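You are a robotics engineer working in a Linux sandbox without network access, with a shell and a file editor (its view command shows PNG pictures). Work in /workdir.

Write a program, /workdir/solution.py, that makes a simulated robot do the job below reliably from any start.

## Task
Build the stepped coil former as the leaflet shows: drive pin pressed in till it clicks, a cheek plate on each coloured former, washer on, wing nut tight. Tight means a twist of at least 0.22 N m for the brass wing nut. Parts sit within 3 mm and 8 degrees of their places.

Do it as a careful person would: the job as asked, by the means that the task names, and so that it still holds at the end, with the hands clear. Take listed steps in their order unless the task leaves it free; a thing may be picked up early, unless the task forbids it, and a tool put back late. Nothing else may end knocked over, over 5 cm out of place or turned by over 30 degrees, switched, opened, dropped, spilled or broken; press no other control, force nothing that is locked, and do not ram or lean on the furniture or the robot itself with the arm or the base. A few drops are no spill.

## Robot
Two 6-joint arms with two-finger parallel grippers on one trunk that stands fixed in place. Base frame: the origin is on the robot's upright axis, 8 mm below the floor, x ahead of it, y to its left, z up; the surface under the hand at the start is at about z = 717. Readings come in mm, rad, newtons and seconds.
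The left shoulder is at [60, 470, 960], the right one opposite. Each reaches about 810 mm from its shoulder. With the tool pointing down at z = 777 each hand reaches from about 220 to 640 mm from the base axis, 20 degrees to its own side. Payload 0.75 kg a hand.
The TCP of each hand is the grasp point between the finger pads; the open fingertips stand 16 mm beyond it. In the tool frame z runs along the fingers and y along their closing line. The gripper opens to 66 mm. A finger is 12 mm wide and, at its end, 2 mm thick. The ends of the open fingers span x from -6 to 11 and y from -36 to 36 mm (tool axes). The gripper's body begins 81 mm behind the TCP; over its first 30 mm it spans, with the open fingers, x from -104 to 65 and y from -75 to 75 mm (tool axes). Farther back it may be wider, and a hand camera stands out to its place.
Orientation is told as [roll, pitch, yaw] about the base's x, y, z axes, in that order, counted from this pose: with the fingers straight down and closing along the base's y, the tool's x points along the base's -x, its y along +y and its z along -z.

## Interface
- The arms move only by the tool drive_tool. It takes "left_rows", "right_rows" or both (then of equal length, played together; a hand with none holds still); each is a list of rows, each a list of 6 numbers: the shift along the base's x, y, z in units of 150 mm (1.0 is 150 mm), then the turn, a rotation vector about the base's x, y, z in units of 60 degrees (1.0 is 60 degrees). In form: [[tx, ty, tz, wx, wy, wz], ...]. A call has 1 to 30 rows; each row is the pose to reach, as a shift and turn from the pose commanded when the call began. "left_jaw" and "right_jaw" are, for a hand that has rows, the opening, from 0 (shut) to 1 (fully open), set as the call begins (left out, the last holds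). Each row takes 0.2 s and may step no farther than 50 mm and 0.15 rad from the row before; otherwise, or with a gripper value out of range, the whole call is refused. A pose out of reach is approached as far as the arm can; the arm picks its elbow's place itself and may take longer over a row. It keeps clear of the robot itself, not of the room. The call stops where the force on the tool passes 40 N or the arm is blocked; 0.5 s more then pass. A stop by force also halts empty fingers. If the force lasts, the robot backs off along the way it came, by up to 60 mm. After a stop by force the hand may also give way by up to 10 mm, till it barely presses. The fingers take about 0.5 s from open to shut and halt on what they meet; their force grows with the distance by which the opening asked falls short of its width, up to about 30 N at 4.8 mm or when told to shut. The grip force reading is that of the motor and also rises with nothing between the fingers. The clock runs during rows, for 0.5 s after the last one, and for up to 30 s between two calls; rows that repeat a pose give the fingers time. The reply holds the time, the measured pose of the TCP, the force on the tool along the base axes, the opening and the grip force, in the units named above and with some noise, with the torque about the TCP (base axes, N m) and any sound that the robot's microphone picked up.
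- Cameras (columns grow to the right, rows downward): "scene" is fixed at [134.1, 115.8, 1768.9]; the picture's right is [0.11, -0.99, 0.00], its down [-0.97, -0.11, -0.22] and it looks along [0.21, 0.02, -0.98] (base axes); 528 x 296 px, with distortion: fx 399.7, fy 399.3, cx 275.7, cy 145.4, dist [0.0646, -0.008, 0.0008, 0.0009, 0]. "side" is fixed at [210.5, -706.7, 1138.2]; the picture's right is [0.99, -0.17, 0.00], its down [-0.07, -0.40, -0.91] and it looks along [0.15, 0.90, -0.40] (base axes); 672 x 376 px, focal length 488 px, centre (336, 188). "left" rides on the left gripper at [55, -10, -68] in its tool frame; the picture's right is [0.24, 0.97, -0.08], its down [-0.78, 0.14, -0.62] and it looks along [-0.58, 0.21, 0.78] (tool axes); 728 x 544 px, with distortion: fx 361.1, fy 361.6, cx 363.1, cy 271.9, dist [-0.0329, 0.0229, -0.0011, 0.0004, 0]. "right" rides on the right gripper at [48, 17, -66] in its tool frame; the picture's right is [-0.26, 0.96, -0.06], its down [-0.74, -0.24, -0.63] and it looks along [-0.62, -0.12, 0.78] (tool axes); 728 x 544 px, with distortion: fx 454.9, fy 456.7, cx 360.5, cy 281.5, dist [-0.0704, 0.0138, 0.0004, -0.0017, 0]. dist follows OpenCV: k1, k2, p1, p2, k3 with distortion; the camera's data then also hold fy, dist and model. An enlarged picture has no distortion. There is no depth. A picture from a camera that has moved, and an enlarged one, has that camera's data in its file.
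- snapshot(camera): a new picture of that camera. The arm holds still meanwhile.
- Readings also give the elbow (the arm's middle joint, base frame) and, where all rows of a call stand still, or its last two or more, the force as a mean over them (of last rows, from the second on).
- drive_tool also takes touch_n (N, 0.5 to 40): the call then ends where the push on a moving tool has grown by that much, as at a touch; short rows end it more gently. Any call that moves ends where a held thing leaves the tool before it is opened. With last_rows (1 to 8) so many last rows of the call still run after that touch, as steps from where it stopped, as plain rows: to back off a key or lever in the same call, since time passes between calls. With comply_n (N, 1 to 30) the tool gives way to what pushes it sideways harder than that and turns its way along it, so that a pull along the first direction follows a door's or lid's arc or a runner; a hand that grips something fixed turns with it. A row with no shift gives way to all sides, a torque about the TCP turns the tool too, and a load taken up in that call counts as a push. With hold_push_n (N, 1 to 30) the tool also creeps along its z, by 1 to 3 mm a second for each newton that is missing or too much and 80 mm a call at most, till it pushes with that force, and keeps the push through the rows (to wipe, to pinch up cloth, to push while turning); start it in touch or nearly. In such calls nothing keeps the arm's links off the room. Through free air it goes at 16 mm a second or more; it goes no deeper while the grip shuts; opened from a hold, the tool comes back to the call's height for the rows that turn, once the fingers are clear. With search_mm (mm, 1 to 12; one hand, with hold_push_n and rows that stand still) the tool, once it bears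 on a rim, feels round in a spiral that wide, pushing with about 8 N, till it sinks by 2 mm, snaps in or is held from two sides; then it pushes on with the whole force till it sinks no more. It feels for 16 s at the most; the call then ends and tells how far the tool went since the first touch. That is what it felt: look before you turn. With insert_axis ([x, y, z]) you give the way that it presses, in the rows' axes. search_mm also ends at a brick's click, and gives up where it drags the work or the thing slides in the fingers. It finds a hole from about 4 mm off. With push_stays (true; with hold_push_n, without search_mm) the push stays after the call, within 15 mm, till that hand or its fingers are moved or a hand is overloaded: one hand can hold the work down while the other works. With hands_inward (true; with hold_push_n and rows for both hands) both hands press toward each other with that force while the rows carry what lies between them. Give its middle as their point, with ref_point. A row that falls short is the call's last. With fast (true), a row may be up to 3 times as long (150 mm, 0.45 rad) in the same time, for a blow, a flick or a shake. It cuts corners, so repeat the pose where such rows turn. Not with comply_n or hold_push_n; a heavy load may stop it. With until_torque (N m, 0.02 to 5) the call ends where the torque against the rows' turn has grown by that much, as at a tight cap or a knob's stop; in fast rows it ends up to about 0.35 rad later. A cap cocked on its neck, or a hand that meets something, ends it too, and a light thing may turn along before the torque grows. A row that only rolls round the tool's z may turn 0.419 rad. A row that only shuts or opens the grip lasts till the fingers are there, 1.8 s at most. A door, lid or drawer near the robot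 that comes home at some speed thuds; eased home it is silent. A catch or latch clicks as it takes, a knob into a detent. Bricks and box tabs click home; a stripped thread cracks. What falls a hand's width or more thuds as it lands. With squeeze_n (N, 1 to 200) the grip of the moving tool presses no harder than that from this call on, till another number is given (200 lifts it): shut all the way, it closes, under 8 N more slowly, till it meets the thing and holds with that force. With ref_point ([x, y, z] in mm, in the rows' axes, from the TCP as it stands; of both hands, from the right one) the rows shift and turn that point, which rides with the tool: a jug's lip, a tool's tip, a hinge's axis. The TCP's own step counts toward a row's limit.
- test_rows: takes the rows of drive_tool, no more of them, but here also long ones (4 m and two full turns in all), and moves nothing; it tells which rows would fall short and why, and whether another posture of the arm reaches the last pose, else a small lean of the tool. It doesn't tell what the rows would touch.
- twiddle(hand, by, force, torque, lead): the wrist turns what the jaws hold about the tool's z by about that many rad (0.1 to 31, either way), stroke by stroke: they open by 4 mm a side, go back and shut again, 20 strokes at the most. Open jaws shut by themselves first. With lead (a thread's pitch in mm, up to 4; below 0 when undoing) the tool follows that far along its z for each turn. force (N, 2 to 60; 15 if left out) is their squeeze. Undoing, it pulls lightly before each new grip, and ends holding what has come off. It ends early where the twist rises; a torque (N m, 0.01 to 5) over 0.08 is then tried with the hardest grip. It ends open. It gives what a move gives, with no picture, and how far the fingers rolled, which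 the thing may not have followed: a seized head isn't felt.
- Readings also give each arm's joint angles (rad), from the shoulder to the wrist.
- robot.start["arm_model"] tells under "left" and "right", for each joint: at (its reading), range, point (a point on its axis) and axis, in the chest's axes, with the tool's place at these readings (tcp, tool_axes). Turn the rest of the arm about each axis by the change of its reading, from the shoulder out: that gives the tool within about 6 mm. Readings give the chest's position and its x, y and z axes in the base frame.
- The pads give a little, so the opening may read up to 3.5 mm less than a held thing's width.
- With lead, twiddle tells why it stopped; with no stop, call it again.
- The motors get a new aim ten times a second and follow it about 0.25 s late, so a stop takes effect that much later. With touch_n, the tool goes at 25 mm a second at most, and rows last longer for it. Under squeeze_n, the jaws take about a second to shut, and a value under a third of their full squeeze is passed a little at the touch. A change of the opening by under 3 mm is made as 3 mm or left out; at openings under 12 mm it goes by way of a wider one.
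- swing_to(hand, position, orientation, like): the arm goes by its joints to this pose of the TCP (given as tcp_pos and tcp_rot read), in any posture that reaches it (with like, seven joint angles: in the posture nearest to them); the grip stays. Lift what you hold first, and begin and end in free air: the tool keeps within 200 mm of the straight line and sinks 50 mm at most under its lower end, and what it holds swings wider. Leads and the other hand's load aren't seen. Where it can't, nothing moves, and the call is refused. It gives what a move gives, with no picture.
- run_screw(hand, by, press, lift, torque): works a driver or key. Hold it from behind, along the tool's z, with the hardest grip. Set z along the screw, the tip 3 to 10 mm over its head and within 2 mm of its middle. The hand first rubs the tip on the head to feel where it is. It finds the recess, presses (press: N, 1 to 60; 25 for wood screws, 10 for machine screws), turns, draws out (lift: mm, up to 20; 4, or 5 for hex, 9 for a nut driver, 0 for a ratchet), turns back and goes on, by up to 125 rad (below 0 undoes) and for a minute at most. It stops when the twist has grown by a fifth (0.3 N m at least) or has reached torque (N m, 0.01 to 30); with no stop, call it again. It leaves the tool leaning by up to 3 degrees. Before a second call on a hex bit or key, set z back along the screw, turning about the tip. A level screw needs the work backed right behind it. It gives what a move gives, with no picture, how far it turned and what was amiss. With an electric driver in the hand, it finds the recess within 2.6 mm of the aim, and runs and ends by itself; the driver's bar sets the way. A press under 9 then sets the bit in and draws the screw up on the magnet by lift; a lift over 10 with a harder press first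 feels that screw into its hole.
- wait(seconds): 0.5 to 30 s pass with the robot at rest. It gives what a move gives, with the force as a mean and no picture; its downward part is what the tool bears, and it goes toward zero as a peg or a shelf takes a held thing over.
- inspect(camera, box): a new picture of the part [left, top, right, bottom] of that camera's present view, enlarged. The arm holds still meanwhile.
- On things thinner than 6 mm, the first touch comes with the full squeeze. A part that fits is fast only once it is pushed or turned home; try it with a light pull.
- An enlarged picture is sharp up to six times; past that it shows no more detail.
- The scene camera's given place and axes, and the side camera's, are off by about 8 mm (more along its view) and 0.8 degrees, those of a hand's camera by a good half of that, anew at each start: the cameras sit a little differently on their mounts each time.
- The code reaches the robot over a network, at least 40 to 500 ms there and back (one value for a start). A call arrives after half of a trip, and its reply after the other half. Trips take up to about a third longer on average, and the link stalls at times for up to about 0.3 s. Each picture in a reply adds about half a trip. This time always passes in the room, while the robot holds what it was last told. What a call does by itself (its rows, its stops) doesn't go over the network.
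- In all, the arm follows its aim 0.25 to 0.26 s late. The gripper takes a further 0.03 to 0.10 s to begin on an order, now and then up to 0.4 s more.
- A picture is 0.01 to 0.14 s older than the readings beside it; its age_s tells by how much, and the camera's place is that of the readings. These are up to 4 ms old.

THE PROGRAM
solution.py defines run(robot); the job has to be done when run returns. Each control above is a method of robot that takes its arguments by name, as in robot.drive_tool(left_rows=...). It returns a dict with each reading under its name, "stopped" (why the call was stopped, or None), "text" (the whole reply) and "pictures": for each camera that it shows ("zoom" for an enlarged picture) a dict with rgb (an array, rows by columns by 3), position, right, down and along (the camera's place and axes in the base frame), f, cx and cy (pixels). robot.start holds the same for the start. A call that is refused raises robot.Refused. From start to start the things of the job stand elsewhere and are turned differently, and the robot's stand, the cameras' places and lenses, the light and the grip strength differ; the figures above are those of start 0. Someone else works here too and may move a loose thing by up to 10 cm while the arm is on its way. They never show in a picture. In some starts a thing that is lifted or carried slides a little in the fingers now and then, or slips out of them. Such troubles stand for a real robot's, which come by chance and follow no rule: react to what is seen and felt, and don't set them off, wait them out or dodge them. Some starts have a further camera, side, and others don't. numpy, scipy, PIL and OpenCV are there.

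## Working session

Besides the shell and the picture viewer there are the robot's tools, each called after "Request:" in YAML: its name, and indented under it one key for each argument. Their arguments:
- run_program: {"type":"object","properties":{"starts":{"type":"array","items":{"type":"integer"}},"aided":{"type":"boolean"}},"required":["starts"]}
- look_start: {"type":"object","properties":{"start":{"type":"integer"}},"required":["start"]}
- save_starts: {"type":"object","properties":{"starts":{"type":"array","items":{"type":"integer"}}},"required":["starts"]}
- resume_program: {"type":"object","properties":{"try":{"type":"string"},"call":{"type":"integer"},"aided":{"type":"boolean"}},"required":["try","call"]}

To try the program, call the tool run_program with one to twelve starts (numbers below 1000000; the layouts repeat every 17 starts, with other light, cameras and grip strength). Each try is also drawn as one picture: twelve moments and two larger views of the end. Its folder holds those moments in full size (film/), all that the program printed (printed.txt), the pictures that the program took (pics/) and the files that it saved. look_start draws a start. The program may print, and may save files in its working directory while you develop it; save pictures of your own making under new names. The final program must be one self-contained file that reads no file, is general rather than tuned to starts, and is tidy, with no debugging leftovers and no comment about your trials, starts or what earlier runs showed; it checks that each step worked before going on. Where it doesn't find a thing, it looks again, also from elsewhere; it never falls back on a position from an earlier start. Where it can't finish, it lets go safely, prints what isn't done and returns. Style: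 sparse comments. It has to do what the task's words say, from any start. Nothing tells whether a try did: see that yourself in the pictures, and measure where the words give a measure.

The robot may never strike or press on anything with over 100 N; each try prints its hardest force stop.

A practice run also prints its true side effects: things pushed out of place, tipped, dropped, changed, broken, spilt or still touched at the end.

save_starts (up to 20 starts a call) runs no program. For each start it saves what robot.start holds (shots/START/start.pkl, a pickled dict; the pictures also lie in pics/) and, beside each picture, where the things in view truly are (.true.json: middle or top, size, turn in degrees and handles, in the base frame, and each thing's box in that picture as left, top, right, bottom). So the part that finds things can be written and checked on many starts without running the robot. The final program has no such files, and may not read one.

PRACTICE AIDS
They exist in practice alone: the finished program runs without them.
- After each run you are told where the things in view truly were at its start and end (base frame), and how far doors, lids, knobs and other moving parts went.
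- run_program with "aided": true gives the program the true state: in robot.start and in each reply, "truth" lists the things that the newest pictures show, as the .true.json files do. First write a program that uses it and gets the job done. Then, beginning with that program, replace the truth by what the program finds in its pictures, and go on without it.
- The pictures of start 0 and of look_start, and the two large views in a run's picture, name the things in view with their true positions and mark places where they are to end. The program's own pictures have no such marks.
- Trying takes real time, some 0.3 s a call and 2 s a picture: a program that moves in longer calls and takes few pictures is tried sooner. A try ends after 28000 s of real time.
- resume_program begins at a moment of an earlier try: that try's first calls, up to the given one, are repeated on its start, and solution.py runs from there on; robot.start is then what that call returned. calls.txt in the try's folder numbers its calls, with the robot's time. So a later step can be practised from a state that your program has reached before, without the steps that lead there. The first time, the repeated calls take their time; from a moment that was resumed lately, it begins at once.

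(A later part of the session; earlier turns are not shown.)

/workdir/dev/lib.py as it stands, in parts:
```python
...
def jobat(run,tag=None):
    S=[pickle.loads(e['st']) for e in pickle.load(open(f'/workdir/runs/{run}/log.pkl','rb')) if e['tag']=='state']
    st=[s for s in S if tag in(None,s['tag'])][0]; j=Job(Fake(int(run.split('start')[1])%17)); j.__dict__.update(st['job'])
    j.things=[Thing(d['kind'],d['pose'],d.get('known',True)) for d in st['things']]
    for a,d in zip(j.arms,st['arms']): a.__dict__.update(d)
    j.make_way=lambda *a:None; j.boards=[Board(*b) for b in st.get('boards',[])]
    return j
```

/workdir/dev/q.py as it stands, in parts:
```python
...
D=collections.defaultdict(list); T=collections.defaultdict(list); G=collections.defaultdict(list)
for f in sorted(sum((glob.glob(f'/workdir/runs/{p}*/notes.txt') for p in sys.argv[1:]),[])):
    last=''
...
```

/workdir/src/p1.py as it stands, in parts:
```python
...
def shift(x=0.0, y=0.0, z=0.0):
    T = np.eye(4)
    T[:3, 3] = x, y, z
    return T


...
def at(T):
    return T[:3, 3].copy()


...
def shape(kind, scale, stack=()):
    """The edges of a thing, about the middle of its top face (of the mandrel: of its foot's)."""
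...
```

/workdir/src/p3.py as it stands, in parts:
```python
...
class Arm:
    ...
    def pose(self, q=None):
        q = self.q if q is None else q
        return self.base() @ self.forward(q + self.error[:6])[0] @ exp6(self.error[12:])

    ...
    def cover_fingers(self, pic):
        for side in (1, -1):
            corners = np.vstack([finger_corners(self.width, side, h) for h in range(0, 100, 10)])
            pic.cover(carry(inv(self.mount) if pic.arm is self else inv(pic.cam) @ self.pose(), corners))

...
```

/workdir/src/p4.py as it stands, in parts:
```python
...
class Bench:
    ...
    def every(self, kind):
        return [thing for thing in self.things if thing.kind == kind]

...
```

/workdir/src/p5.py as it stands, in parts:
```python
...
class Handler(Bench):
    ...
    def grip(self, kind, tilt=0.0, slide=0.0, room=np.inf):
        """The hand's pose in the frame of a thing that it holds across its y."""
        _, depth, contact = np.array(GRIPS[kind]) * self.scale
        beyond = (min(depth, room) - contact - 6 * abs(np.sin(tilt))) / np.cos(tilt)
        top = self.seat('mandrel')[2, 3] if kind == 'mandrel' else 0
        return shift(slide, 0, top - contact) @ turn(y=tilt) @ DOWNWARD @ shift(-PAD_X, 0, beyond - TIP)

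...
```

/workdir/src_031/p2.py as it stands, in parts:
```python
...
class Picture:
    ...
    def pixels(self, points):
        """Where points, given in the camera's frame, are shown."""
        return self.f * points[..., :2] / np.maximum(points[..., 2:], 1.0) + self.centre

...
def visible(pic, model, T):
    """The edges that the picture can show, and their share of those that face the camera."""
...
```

```bash
cd /workdir; grep -E "TROUBLE|DRAG|STOPPED|SOUND|Error|DONE|FOUND|TIGHT|STIR" runs/032*/notes.txt | sed 's/runs\/032_start//; s/\/notes.txt//' | cut -c1-130 | awk -F: '{c[$1]++; if (c[$1]<=12 || $1==6 || $1==41) print}'; python3 dev/q.py 032; grep -v settle runs/032_start2/notes.txt | sed -n 20,45p | cut -c1-700
```

```text
2:48 TROUBLE the drive pin is not where it was
2:56 FOUND mandrel [429.95 135.12 736.09] 0.002
2:63 FOUND pin [ 307.15 -202.17  804.61] 0.001
2:67 TROUBLE the drive pin is not where it was
2:75 FOUND mandrel [429.84 135.11 736.38] 0.005
2:82 FOUND pin [ 307.24 -202.15  803.93] 0.001
2:86 TROUBLE the drive pin is not where it was
2:94 FOUND mandrel [429.76 135.11 735.96] 0.004
2:101 FOUND pin [ 307.17 -202.07  804.14] 0.0
2:105 TROUBLE the drive pin is not where it was
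2:113 FOUND mandrel [429.87 135.13 736.04] 0.002
2:120 FOUND pin [ 307.05 -201.97  804.75] 0.001
35:48 DRAG [-25.98 -15.     0.  ] True
35:76 FOUND mandrel [338.9   -1.54 741.25] 0.002
35:131 SOUND snap
35:249 STIR 1 [ -0.57  -0.06 -15.62] [ 4.8 -7.4  2.5]
35:289 STIR 1 [ -0.5   -0.47 -20.28] [-4.9 -6.2 -0.7]
35:349 STIR 1 [ -0.07   0.09 -15.04] [ 4.2 -8.2  2.8]
35:414 STIR 1 [ -0.8   -0.43 -22.46] [-4.  -5.7 -0.9]
35:450 STIR 1 [  0.17   0.2  -14.99] [ 2.9 -7.4  1.7]
35:456 STIR 2 [  0.25  -0.78 -11.01] [ 1.6 -3.4 -1.3]
35:458 STIR 3 [ -0.9    0.08 -21.05] [ 5.8 -9.8 -1.3]
35:530 STIR 1 [ -0.6    0.13 -19.92] [  5.5 -11.   -2.4]
35:561 STIR 1 [ -0.38  -0.32 -23.08] [-2.2 -3.7  0.4]
38:52 TROUBLE the drive pin is not where it was
38:60 FOUND mandrel [373.13 172.87 734.76] 0.001
38:67 FOUND pin [ 375.63 -197.66  806.01] 0.002
38:71 TROUBLE the drive pin is not where it was
38:79 FOUND mandrel [373.07 172.7  734.77] 0.002
38:86 FOUND pin [ 375.67 -197.69  806.29] 0.002
38:90 TROUBLE the drive pin is not where it was
38:98 FOUND mandrel [373.02 172.73 734.76] 0.002
38:105 FOUND pin [ 375.38 -197.78  806.09] 0.002
38:109 TROUBLE the drive pin is not where it was
38:117 FOUND mandrel [373.1 172.9 734.8] 0.001
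38:124 FOUND pin [ 375.89 -197.42  806.44] 0.002
41:49 DRAG [-158.63  -20.88    0.  ] True
41:79 FOUND mandrel [333.95  17.45 740.58] 0.002
41:134 SOUND snap
41:145 TROUBLE the white former is not where it was
41:155 FOUND mandrel [334.09  17.29 740.15] 0.0
41:162 FOUND white [ 392.82 -124.05  731.99] 0.0
41:188 STIR 1 [  0.54  -0.9  -16.72] [ -5.3 -11.4   5.3]
41:194 STIR 2 [  0.52  -0.75 -12.05] [ 1.3  1.7 -1. ]
41:245 STIR 1 [ -1.04  -0.6  -23.81] [-0.2  0.4  0.2]
41:321 STIR 1 [ -0.82  -0.92 -24.41] [-1.5  5.2 -1.4]
41:357 STIR 1 [ -0.1  -0.1 -20.5] [ 0.1 -0.3  0.8]
41:394 STIR 1 [ -0.88  -0.57 -20.47] [-2.3  6.1  1.2]
41:432 STIR 1 [ -0.31  -0.48 -21.03] [-1.5 -2.6  0.3]
41:464 STIR 1 [ -0.59   0.27 -22.03] [-2.4  6.3 -0.1]
41:501 STIR 1 [  0.64  -1.03 -17.02] [ -5.4 -10.3   6.7]
41:505 STIR 2 [  0.33   0.   -14.89] [ 2.5  3.9 -1.1]
41:541 STIR 1 [ -0.83  -0.5  -18.99] [-3.1  5.4  1.5]
41:770 TIGHT [-0.02  0.18  0.27  0.4   0.58]
41:771 DONE
5:49 DRAG [-170.    0.    0.] True
5:81 FOUND mandrel [351.83  -7.6  731.38] 0.0
5:129 SOUND snap
5:185 STIR 1 [ -0.38  -0.1  -21.45] [-1.5 -2.6  0.4]
5:370 STIR 1 [  0.13   0.55 -22.57] [  7.2 -12.   -2.4]
5:496 STIR 1 [  0.1    0.48 -20.05] [  6.9 -10.4  -0.1]
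5:721 TIGHT [0.06 0.1  0.23 0.38 0.47]
5:722 DONE
6:94 SOUND snap
6:152 STIR 1 [  0.72  -0.06 -23.87] [ 8.7 15.  -3.5]
6:247 STIR 1 [  0.79  -0.01 -22.92] [ 7.4 13.1 -2.6]
6:291 STIR 1 [ -0.18  -0.59 -20.58] [-3.   6.6  0.8]
6:327 STIR 1 [  0.55  -0.72 -21.98] [-0.2  0.7  0.1]
6:370 STIR 1 [  0.54   0.57 -21.9 ] [ 7.2 -8.3 -3. ]
6:384 TROUBLE the yellow former is not where it was
6:393 FOUND mandrel [350.58  18.16 739.13] 0.005
6:400 FOUND yellow [ 258.4  -381.7   726.23] 0.152
6:428 STIR 1 [ -0.58   0.75 -16.09] [-4.8 -6.3  5. ]
6:434 STIR 2 [  0.21   0.34 -12.99] [ 0.6  2.  -3.2]
6:467 STIR 1 [ -0.24  -0.83 -23.03] [-1.9  2.5 -0.6]
6:539 STIR 1 [  0.29   0.73 -18.74] [ 5.3 -6.2 -1.2]
6:794 TIGHT [-0.02  0.07  0.2   0.3   0.47]
6:795 DONE
NUT 42 low [0.69 0.72 0.8  0.8  0.81] med 0.84
held cheek 74 low [0.92 0.92 0.92 0.94 0.95] med 0.98
held former 73 low [0.91 0.93 0.93 0.95 0.97] med 1.0
held nut 12 low [0.58 0.73 0.77 0.78 0.81] med 0.83
held pin 12 low [0.7  0.8  0.88 0.91 0.92] med 0.93
held washer 14 low [0.79 0.8  0.81 0.81 0.81] med 0.89
pin top 12 low [0.86 0.87 0.87 0.88 0.88] med 0.9
refresh cheek 40 low [0.92 0.93 0.93 0.98 0.98] med 1.0
refresh cheek seated 20 low [0.75 0.75 0.77 0.78 0.8 ] med 0.84
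refresh former 42 low [0.27 0.53 0.86 0.92 0.97] med 1.0
refresh former seated 20 low [0.67 0.72 0.73 0.77 0.79] med 0.82
refresh mandrel 104 low [0.66 0.72 0.73 0.74 0.74] med 0.88
refresh mandrel seated 7 low [0.87 0.87 0.88 0.89 0.93] med 0.89
refresh nut 8 low [0.22 0.46 0.82 0.82 0.82] med 0.82
refresh pin 24 low [0. 0. 0. 0. 0.] med 0.0
refresh washer 8 low [0.88 0.93 0.98 1.   1.  ] med 1.0
refresh washer seated 4 low [0.78 0.82 0.84 0.89] med 0.83
witness 3 low [0.85 0.87 0.88] med 0.87
{'pin': [4], 'former': [20, 4, 2, 2, 2], 'cheek': [20, 5, 4, 2, 1], 'stir': [35], 'washer': [4, 2], 'nut': [3]}
{'former': [2.05, 1.55, 2.22], 'pin': [0.79, 1.07, 0.98], 'cheek': [1.33, 1.17, 1.36], 'washer': [1.02, 0.72, 0.74], 'nut': [1.26, 0.68, 0.45]}
45 spot block [0.94, 0.94, 0.94, 0.94, 0.94, 0.93]
45 spot nut [0.85, 0.85, 0.85, 0.84, 0.84, 0.84]
45 spot pin [0.78]
45 spot washer [1.0, 1.0, 1.0, 1.0, 1.0, 1.0]
45 table 708.018 [('white', [308.0, -35.0, 727.0], True), ('green', [322.0, -131.0, 727.0], True), ('yellow', [359.0, -225.0, 727.0], True), ('red', [378.0, -111.0, 727.0], True), ('blue', [424.0, -35.0, 727.0], True), ('mandrel', [430.0, 135.0, 736.0], True), ('cheek', [410.0, 327.0, 728.0], True), ('cheek', [433.0, 495.0, 728.0], True), ('cheek', [421.0, 411.0, 729.0], True), ('cheek', [303.0, 431.0, 728.0], True), ('cheek', [315.0, 515.0, 728.0], True), ('block', [306.0, -186.0, 736.0], True), ('nut', [280.0, -209.0, 726.0], True), ('pin', [307.0, -202.0, 803.0], True), ('washer', [291.0, 342.0, 728.0], True)] [array([ 342.91, -109.04,  715.46,  253.68,  235.4 ]), array([363.37, 420.91, 7
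45 CHECKPOINT survey t 107.7 cpu 47.178
46 plan pin 3.88 right tilt 0.63 19.579 0
48 refresh pin 0.0 0.0 [ 0.  0.  0. -0.  0. -0.]
48 TROUBLE the drive pin is not where it was
56 spot mandrel [0.94, 0.94, 0.94, 0.94, 0.94, 0.94]
56 FOUND mandrel [429.95 135.12 736.09] 0.002
63 spot pin [0.75]
63 FOUND pin [ 307.15 -202.17  804.61] 0.001
64 plan pin 3.934 right tilt 0.63 19.579 0
67 refresh pin 0.0 0.0 [ 0.  0.  0. -0.  0.  0.]
67 TROUBLE the drive pin is not where it was
75 spot mandrel [0.95, 0.95, 0.95, 0.95, 0.95, 0.95]
75 FOUND mandrel [429.84 135.11 736.38] 0.005
82 spot pin [0.79, 0.53]
82 FOUND pin [ 307.24 -202.15  803.93] 0.001
83 plan pin 3.947 right tilt 0.63 19.579 0
86 refresh pin 0.0 0.0 [ 0.  0.  0. -0. -0.  0.]
86 TROUBLE the drive pin is not where it was
94 spot mandrel [0.97, 0.97, 0.97, 0.97, 0.97, 0.97]
94 FOUND mandrel [429.76 135.11 735.96] 0.004
101 spot pin [0.78, 0.56, 0.54]
```

```bash
cd /workdir && grep -v settle runs/032_start35/notes.txt | awk '/CHECKPOINT washer/{f=1} f' | head -60 | cut -c1-230
```

```text
632 CHECKPOINT washer t 1324.0 cpu 90.26
639 spot nut []
645 spot nut []
651 spot nut []
657 spot nut [0.71, 0.66, 0.64, 0.62, 0.6, 0.6]
657 FOUND nut [ 574.67 -199.14  735.95] 0.148
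658 plan nut 0.725 right tilt 0.0 32.516 0
662 refresh nut 0.223 1.0 [-1.66  1.16 -0.36  0.5   1.58  1.21]
662 TROUBLE the wing nut is not where it was
671 spot mandrel [0.79, 0.79, 0.78, 0.78, 0.78, 0.78]
671 FOUND mandrel [338.81  -1.34 741.2 ] 0.001
677 spot nut [0.59, 0.59, 0.58, 0.56, 0.56, 0.55]
677 FOUND nut [587.69 -80.2  743.14] 0.0
678 plan nut 4.19 right tilt 0.5 32.516 0
681 refresh nut 0.461 1.0 [-0.91  0.28  0.96 -0.   -0.    2.3 ]
681 TROUBLE the wing nut is not where it was
690 spot mandrel [0.79, 0.79, 0.79, 0.79, 0.79, 0.78]
690 FOUND mandrel [338.58  -1.33 741.99] 0.002
696 spot nut []
702 spot nut []
709 spot nut []
716 spot nut [0.72, 0.71, 0.66, 0.62, 0.61, 0.59]
716 FOUND nut [ 667.48 -130.35  724.79] 0.237
716 TROUBLE the wing nut cannot be reached
722 spot mandrel [0.79, 0.79, 0.79, 0.79, 0.79, 0.79]
722 FOUND mandrel [338.74  -1.33 741.74] 0.002
728 spot nut [0.63, 0.61, 0.6, 0.59, 0.58, 0.58]
728 FOUND nut [ 683.66 -208.33  707.44] 0.0
728 TROUBLE the wing nut cannot be reached
734 spot mandrel [0.82, 0.81, 0.81, 0.81, 0.81, 0.81]
734 FOUND mandrel [338.57  -0.88 741.37] 0.006
740 spot nut [0.66, 0.65, 0.63, 0.6, 0.6, 0.6]
740 FOUND nut [ 677.76 -136.55  716.36] 0.262
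740 TROUBLE the wing nut cannot be reached
746 spot mandrel [0.81, 0.8, 0.8, 0.8, 0.8, 0.8]
746 FOUND mandrel [338.67  -1.22 741.1 ] 0.004
752 spot nut [0.68, 0.62, 0.61, 0.6, 0.6, 0.59]
752 FOUND nut [ 669.5 -162.6  724.7] 0.426
752 TROUBLE the wing nut cannot be reached
758 spot mandrel [0.8, 0.8, 0.8, 0.8, 0.8, 0.8]
758 FOUND mandrel [338.66  -1.39 741.38] 0.001
764 spot nut [0.67, 0.61, 0.61, 0.6, 0.6, 0.6]
764 FOUND nut [ 676.06 -146.3   717.98] 0.218
764 TROUBLE the wing nut cannot be reached
770 spot mandrel [0.81, 0.81, 0.8, 0.8, 0.8, 0.8]
770 FOUND mandrel [338.61  -1.13 741.31] 0.006
776 spot nut [0.74, 0.65, 0.61, 0.59, 0.58, 0.56]
776 FOUND nut [ 665.63 -159.64  730.09] 0.342
776 TROUBLE the wing nut cannot be reached
777 Traceback (most recent call last):
  File "solution.py", line 1672, in run
    main(restore(robot, Job) if robot.start.get('clock', 1) > 0 else Job(robot))
    ~~~~^^^^^^^^^^^^^^^^^^^^^^^^^^^^^^^^^^^^^^^^^^^^^^^^^^^^^^^^^^^^^^^^^^^^^^^^
  File "solution.py", line 1680, in main
    j.build(); note('DONE'); print('DONE')
    ~~~~~~~^^
  File "solution.py", line 1268, in build
    self.persist(thing)
    ~~~~~~~~~~~~^^^^^^^
  File "solution.py", line 1283, in persist
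```

```bash
cd /workdir && grep -E "TRY|pin top|straight|plan " runs/032_start{35,41}/notes.txt | sed 's/runs\/032_start//; s/\/notes.txt//' | cut -c1-100 | grep -v "plan cheek"
```

```text
35:48 plan mandrel 0.479 left tilt 0.0 23.258 0
35:77 plan pin 0.876 right tilt 0.0 19.555 0
35:103 TRY pin 0 [-0.4   0.29  2.12] [ 0.66  0.76 -3.14] [-3.2 -4.1  5.9]
35:117 pin top 0.863 1.0 [-1.25 -0.07  5.23]
35:139 pin top 0.869 1.0 [ 0.62 -0.79  0.4 ]
35:147 straight [-0.03 -0.12 -7.1 ] 4.2
35:155 pin top 0.869 1.0 [0.34 0.14 0.18]
35:156 plan white 0.623 right tilt 0.0 56.587 0
35:181 TRY white 0 [0.01 0.11 2.09] [ 1.03  0.94 -0.36] [ 0.2 -0.1  9.6]
35:189 TRY white 1 [-0.87  0.93  1.38] [ 0.88  0.73 -0.5 ] [-3.3 -5.3  8.2]
35:196 TRY white 2 [ 0.16 -0.02  2.38] [ 1.86  1.17 -0.03] [-2.2 -4.7 11.9]
35:204 TRY white 3 [0.15 0.88 2.31] [ 1.77  1.99 -0.12] [ 0.9  0.1 12.1]
35:209 TRY white 4 [-0.8  -0.22  2.7 ] [-0.67 -0.46 -8.96] [-0.5 -1.3  1.4]
35:247 TRY cheek 0 [ 0.19 -0.58  1.36] [-0.    0.22 -8.5 ] [ 1.  -1.5  2. ]
35:261 plan blue 1.129 right tilt 0.0 51.958 0
35:287 TRY blue 0 [-0.14 -1.12  2.01] [ 0.02  0.83 -8.55] [2.5 0.4 1.2]
35:323 TRY cheek 0 [-0.65  0.6   3.07] [-0.01 -3.34  0.16] [-0.2  0.1 13.9]
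35:331 TRY cheek 1 [ 0.77 -1.43  3.06] [ 0.13 -3.43  0.11] [ 1.5 -2.2 13.2]
35:339 TRY cheek 2 [ 0.15 -1.02  1.98] [ 1.   -2.46  0.34] [-4.4  6.2  8.8]
35:347 TRY cheek 3 [0.65 1.93 1.67] [ 0.27  0.57 -7.51] [ 1.  -1.8  1.8]
35:360 plan green 0.423 right tilt 0.0 47.329 0
35:383 TRY green 0 [0.35 0.24 1.62] [ 0.93  1.04 -0.55] [ 1.1  1.  12.8]
35:390 TRY green 1 [-0.32  0.13  2.41] [ 0.63  0.88 -0.79] [-0.6 -0.5 12.7]
35:398 TRY green 2 [1.03 0.11 3.36] [ 1.7   0.95 -0.38] [-1.2 -2.  10.6]
35:406 TRY green 3 [-0.01 -0.4   2.22] [ 0.85  0.69 -0.92] [-0.1 -0.4 13.4]
35:412 TRY green 4 [-1.3  -0.5   3.32] [ 0.48  0.33 -8.42] [1.7 1.  1.3]
35:448 TRY cheek 0 [ 0.16 -0.04  2.99] [-0.01 -0.17 -7.97] [ 1.  -1.   1.1]
35:467 plan yellow 0.977 right tilt 0.0 42.7 0
35:489 TRY yellow 0 [ 0.13 -0.23  3.15] [ 1.59  1.28 -0.68] [ 1.6  1.8 13.9]
35:494 TRY yellow 1 [ 0.47 -0.25  2.02] [ -1.03  -0.53 -10.78] [-4.1 -5.1  1.4]
35:528 TRY cheek 0 [-1.5   1.44  2.33] [-0.96  0.24 -8.74] [0.  0.  2.3]
35:538 plan red 0.477 right tilt 0.0 38.071 0
35:559 TRY red 0 [0.47 0.35 2.35] [ 0.46  0.67 -9.34] [0.9 1.9 1.1]
35:592 TRY cheek 0 [-0.68  1.05  0.73] [-0.32  0.14 -7.85] [0.  1.9 1.5]
35:607 plan washer 0.455 left tilt 0.0 41.774 1
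35:627 TRY washer 0 [-0.02 -0.08  2.07] [ 0.08 -0.19 -8.72] [0.  1.1 2.6]
35:658 plan nut 0.725 right tilt 0.0 32.516 0
35:678 plan nut 4.19 right tilt 0.5 32.516 0
41:49 plan mandrel 1.514 left tilt 0.25 23.819 0
41:82 plan pin 3.964 right tilt 0.0 19.891 0
41:107 TRY pin 0 [-0.25  0.11  0.8 ] [ 1.15  0.24 -4.79] [-6.3 -9.8  4. ]
41:121 pin top 0.881 1.0 [ 0.93 -0.47  4.27]
41:140 pin top 0.9 1.0 [-0.25 -0.34 -0.08]
41:142 plan white 0.917 right tilt 0.0 59.167 0
41:163 plan white 0.904 right tilt 0.0 59.167 0
41:186 TRY white 0 [-0.3  -0.2   2.66] [ 0.58 -0.91 -7.55] [ 0.4 -1.4  2.8]
41:227 TRY cheek 0 [0.41 0.38 2.69] [ 1.12  0.99 -1.74] [-0.4 -0.6 11.8]
41:235 TRY cheek 1 [0.46 0.35 2.01] [ 0.13  0.15 -2.48] [-2.4  2.5  9.1]
41:243 TRY cheek 2 [-0.72 -1.    0.96] [-0.22 -0.86 -8.49] [-1.1  1.6  1.4]
41:257 plan blue 0.995 right tilt 0.0 54.258 0
41:281 TRY blue 0 [0.26 0.36 1.81] [-0.28 -0.01 -8.16] [0.  1.2 2.3]
41:319 TRY cheek 0 [ 0.68 -0.11  2.12] [ 0.02 -0.15 -8.74] [1.3 0.2 1.7]
41:332 plan green 1.72 right tilt 0.0 49.348 0
41:355 TRY green 0 [ 0.6  -0.05  0.56] [-0.26 -0.49 -8.47] [1.8 3.2 1.6]
41:392 TRY cheek 0 [0.03 0.14 1.68] [ 0.03  0.39 -7.11] [ 0.8 -0.8  3. ]
41:405 plan yellow 1.011 right tilt 0.0 44.439 0
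41:430 TRY yellow 0 [-0.4   0.77  2.29] [  1.05  -0.7  -10.74] [0.8 1.3 2.3]
41:462 TRY cheek 0 [-0.01  0.34  1.93] [ -0.53   0.46 -10.31] [0.3 0.7 1.3]
41:473 plan red 0.957 right tilt 0.0 39.529 0
41:499 TRY red 0 [-0.28  0.16  3.06] [ 0.64 -0.42 -8.94] [-0.2  0.   2.2]
41:539 TRY cheek 0 [-0.87 -1.15  1.39] [ 0.29  0.07 -8.35] [ 1.9 -2.3  0.5]
41:547 plan washer 0.413 left tilt 0.0 43.457 0
41:572 TRY washer 0 [0.28 0.13 3.66] [ 1.37 -0.11 -2.74] [ 1.  -1.2  9.3]
41:580 TRY washer 1 [ 0.48 -0.2   3.38] [ 0.43 -0.25 -8.26] [ 0.7 -0.3  1.3]
41:592 plan nut 2.638 right tilt 0.25 33.638 4
41:617 TRY nut 0 [0.03 0.31 2.76] [ 0.29 -0.61 -3.79] [0.3 0.5 2. ]
```

```bash
cd /workdir && cat dev/mont.py; ls runs/032_start35/pics | grep png | wc -l; ls runs/032_start35/pics | grep png | sed -n '1,3p;130,133p'; grep -c inspect runs/032_start35/calls.txt; awk '$4=="inspect"{n++; if($1>632&&$1<652) print n,$1}' runs/032_start35/calls.txt; grep -E "^4[0-9] (spot|table)" runs/032_start35/notes.txt | cut -c1-100
```

```text
import sys, cv2, numpy as np
def mont(files, out, cols, scale=1.0, labels=None):
    ims=[cv2.imread(f) if isinstance(f,str) else f for f in files]
    ims=[cv2.resize(i,None,fx=scale,fy=scale,interpolation=cv2.INTER_AREA if scale<1 else cv2.INTER_CUBIC) for i in ims]
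    h=max(i.shape[0] for i in ims); w=max(i.shape[1] for i in ims)
    rows=(len(ims)+cols-1)//cols
    M=np.zeros((rows*h,cols*w,3),np.uint8)
    for k,i in enumerate(ims):
        r,c=divmod(k,cols); M[r*h:r*h+i.shape[0],c*w:c*w+i.shape[1]]=i
        lab=labels[k] if labels else (files[k] if isinstance(files[k],str) else str(k))
        cv2.putText(M,lab[-32:],(c*w+3,r*h+14),0,0.45,(0,255,255),1)
    cv2.imwrite(out,M)
if __name__=='__main__':
    mont(sys.argv[4:],sys.argv[1],int(sys.argv[2]),float(sys.argv[3]))
186
000_left.png
000_right.png
000_scene.png
705_zoom.png
707_zoom.png
709_zoom.png
711_zoom.png
182
118 635
119 637
120 639
121 641
122 643
123 645
124 647
125 649
126 651
45 spot block [0.96, 0.96, 0.96, 0.62, 0.59, 0.58]
45 spot nut []
45 spot pin [0.64, 0.62, 0.55]
45 spot washer [1.0, 1.0, 1.0, 1.0, 1.0, 1.0]
45 table 713.401 [('mandrel', [372.0, 16.0, 742.0], True), ('cheek', [246.0, 262.0, 733.0], True), (
```

```bash
cd /workdir && ls runs/032_start35/pics/*zoom.png | sed -n '11,14p;118,122p' > /tmp/l.txt; python3 dev/mont.py v/m1.png 3 0.6 $(cat /tmp/l.txt)
```

```text
(no output)
```

View /workdir/v/m1.png

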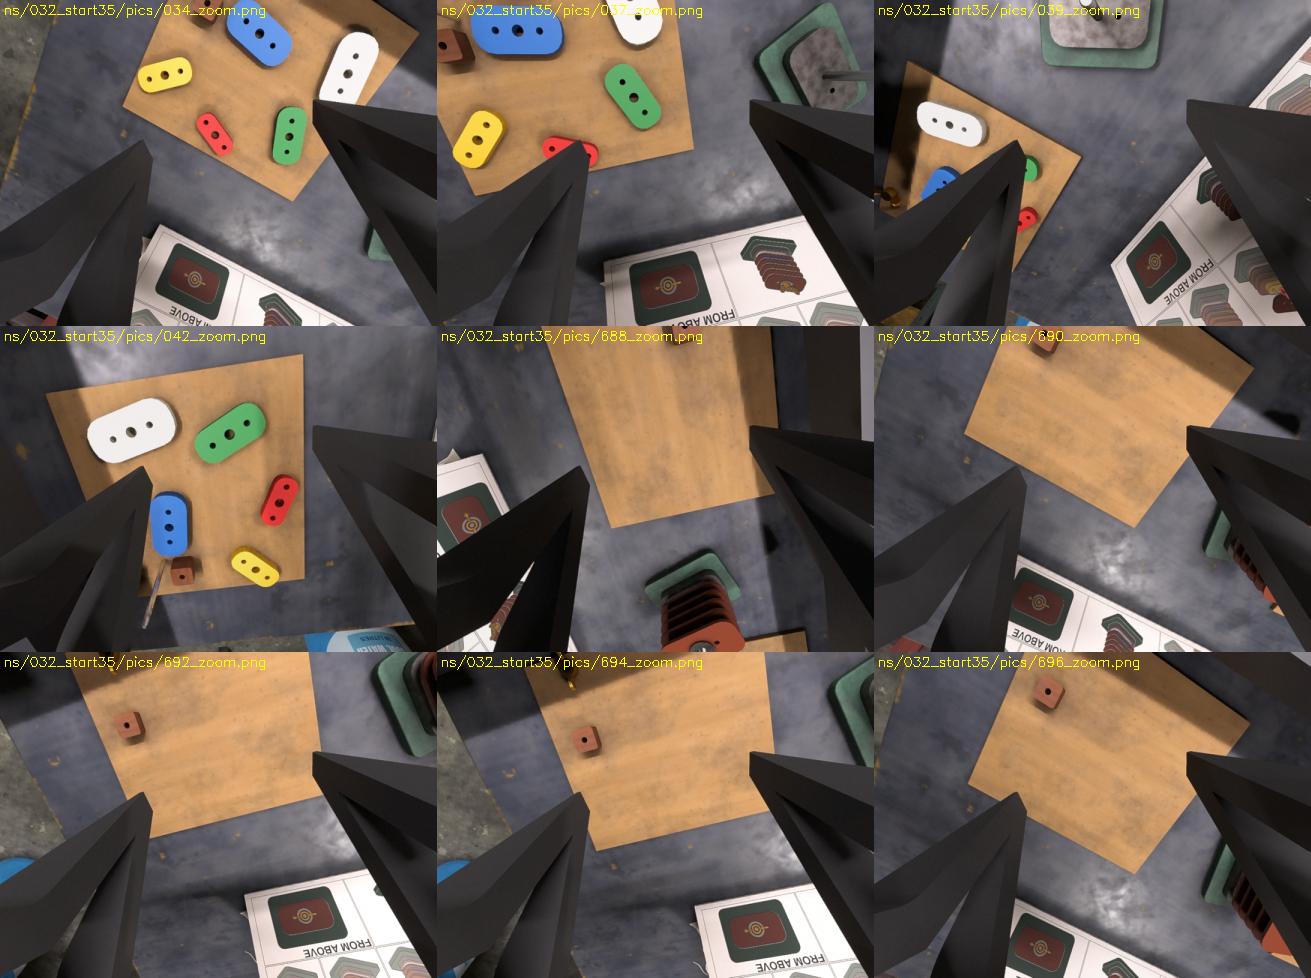

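```bash
cd /workdir/dev && cat > w8.py <<'E'
from lib import *
for run in ('032_start2','032_start38'):
  j=jobat(run,'survey')
  for kind in ('pin','nut','mandrel'):
   th=j.every(kind)[0]
   for a in j.arms[::-1][:1+(kind=='pin')]:
    a.width=66
    for tilt in (0,.25,.5,.63,.78,-.5,-.78):
        g=j.grip(kind,tilt); out=[]
        for h,b in ((70,0),(50,30),(26,50),(26,0),(20,10),(20,20)):
            T=shift(z=h)@th.pose@g@shift(z=-b); pic=copy(a.lens); pic.clear=pic.clear.copy(); pic.arm=a; a.cover_fingers(pic)
            C=inv(T@a.mount)@th.pose
            out.append(f"{visible(pic,j.shape(kind),C)[1]:.2f}{pic.pixels(at(C)).astype(int)}")
        print(run[-2:],kind,a.side,tilt,*out)
  break
E
python3 w8.py; ls ../runs/032_start2/pics/*zoom.png | sed -n '20,22p'
```

```text
t2 pin right 0 1.00[369  92] 1.00[371  81] 1.00[371  85] 1.00[358 159] 1.00[359 151] 1.00[362 134]
t2 pin right 0.25 1.00[379 141] 1.00[378 114] 1.00[374 100] 1.00[363 176] 1.00[363 162] 1.00[365 144]
t2 pin right 0.5 1.00[387 188] 1.00[383 145] 1.00[376 114] 1.00[366 194] 1.00[365 174] 1.00[368 156]
t2 pin right 0.63 1.00[390 212] 1.00[385 161] 1.00[377 122] 1.00[368 204] 1.00[366 180] 1.00[369 161]
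t2 pin right 0.78 1.00[393 239] 1.00[387 179] 1.00[378 130] 1.00[369 215] 1.00[367 188] 1.00[370 168]
t2 pin right -0.5 0.00[344 -19] 0.28[356  11] 0.42[364  54] 0.55[349 120] 0.57[353 124] 0.55[357 107]
t2 pin right -0.78 0.00[324 -88] 0.00[346 -24] 0.35[361  41] 0.44[343 104] 0.47[350 113] 0.45[354  97]
t2 pin left 0 1.00[332 134] 1.00[333 125] 1.00[332 129] 1.00[326 192] 1.00[326 185] 1.00[328 169]
t2 pin left 0.25 1.00[326 183] 1.00[329 157] 1.00[331 143] 1.00[323 209] 1.00[325 196] 1.00[327 180]
t2 pin left 0.5 1.00[320 229] 1.00[325 188] 1.00[329 157] 1.00[321 228] 1.00[324 208] 1.00[325 192]
t2 pin left 0.63 1.00[317 253] 1.00[323 203] 1.00[328 164] 1.00[320 237] 1.00[323 215] 1.00[325 198]
t2 pin left 0.78 1.00[314 280] 1.00[321 221] 1.00[327 172] 1.00[319 248] 1.00[322 222] 1.00[324 204]
t2 pin left -0.5 0.33[345  26] 0.47[341  58] 0.68[336  98] 0.71[331 152] 0.76[330 157] 0.76[331 144]
t2 pin left -0.78 0.00[354 -39] 0.29[346  23] 0.50[338  85] 0.53[333 136] 0.57[331 146] 0.56[333 133]
t2 nut right 0 1.00[370  89] 1.00[372  78] 1.00[371  82] 1.00[359 154] 1.00[360 146] 1.00[363 129]
t2 nut right 0.25 1.00[379 135] 1.00[378 108] 1.00[374  94] 1.00[363 167] 1.00[363 154] 1.00[366 137]
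t2 nut right 0.5 1.00[386 179] 1.00[383 137] 1.00[376 106] 1.00[366 181] 1.00[365 162] 1.00[368 144]
t2 nut right 0.63 1.00[390 200] 1.00[385 151] 1.00[377 111] 1.00[368 188] 1.00[366 165] 1.00[369 148]
t2 nut right 0.78 1.00[393 224] 1.00[387 166] 1.00[378 117] 1.00[369 195] 1.00[367 169] 1.00[370 151]
t2 nut right -0.5 0.25[347 -16] 0.54[358  13] 0.97[366  55] 1.00[352 119] 1.00[356 123] 1.00[360 107]
t2 nut right -0.78 0.07[330 -78] 0.18[350 -19] 0.91[364  42] 1.00[348 103] 1.00[354 112] 1.00[358  97]
t2 mandrel right 0 0.73[374  68] 0.73[375  59] 0.73[375  62] 0.75[365 118] 0.75[366 112] 0.73[368  99]
t2 mandrel right 0.25 0.84[385 130] 0.81[384 106] 0.79[381  94] 0.80[373 156] 0.80[373 145] 0.79[375 130]
t2 mandrel right 0.5 0.99[394 189] 0.96[391 152] 0.86[385 125] 0.94[380 194] 0.91[379 177] 0.89[380 162]
t2 mandrel right 0.63 1.00[398 218] 1.00[394 174] 0.95[388 140] 0.98[383 214] 0.96[381 194] 0.96[382 178]
t2 mandrel right 0.78 1.00[402 252] 1.00[397 200] 0.94[390 158] 0.98[385 236] 0.98[383 214] 0.98[384 196]
t2 mandrel right -0.5 0.45[342 -85] 0.52[353 -48] 0.61[361  -5] 0.66[345  34] 0.66[350  42] 0.66[353  32]
t2 mandrel right -0.78 0.24[ 313 -195] 0.31[ 337 -113] 0.49[352 -39] 0.62[330  -9] 0.63[338   7] 0.63[343  -1]
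../runs/032_start2/pics/059_zoom.png
../runs/032_start2/pics/063_zoom.png
../runs/032_start2/pics/069_zoom.png
```

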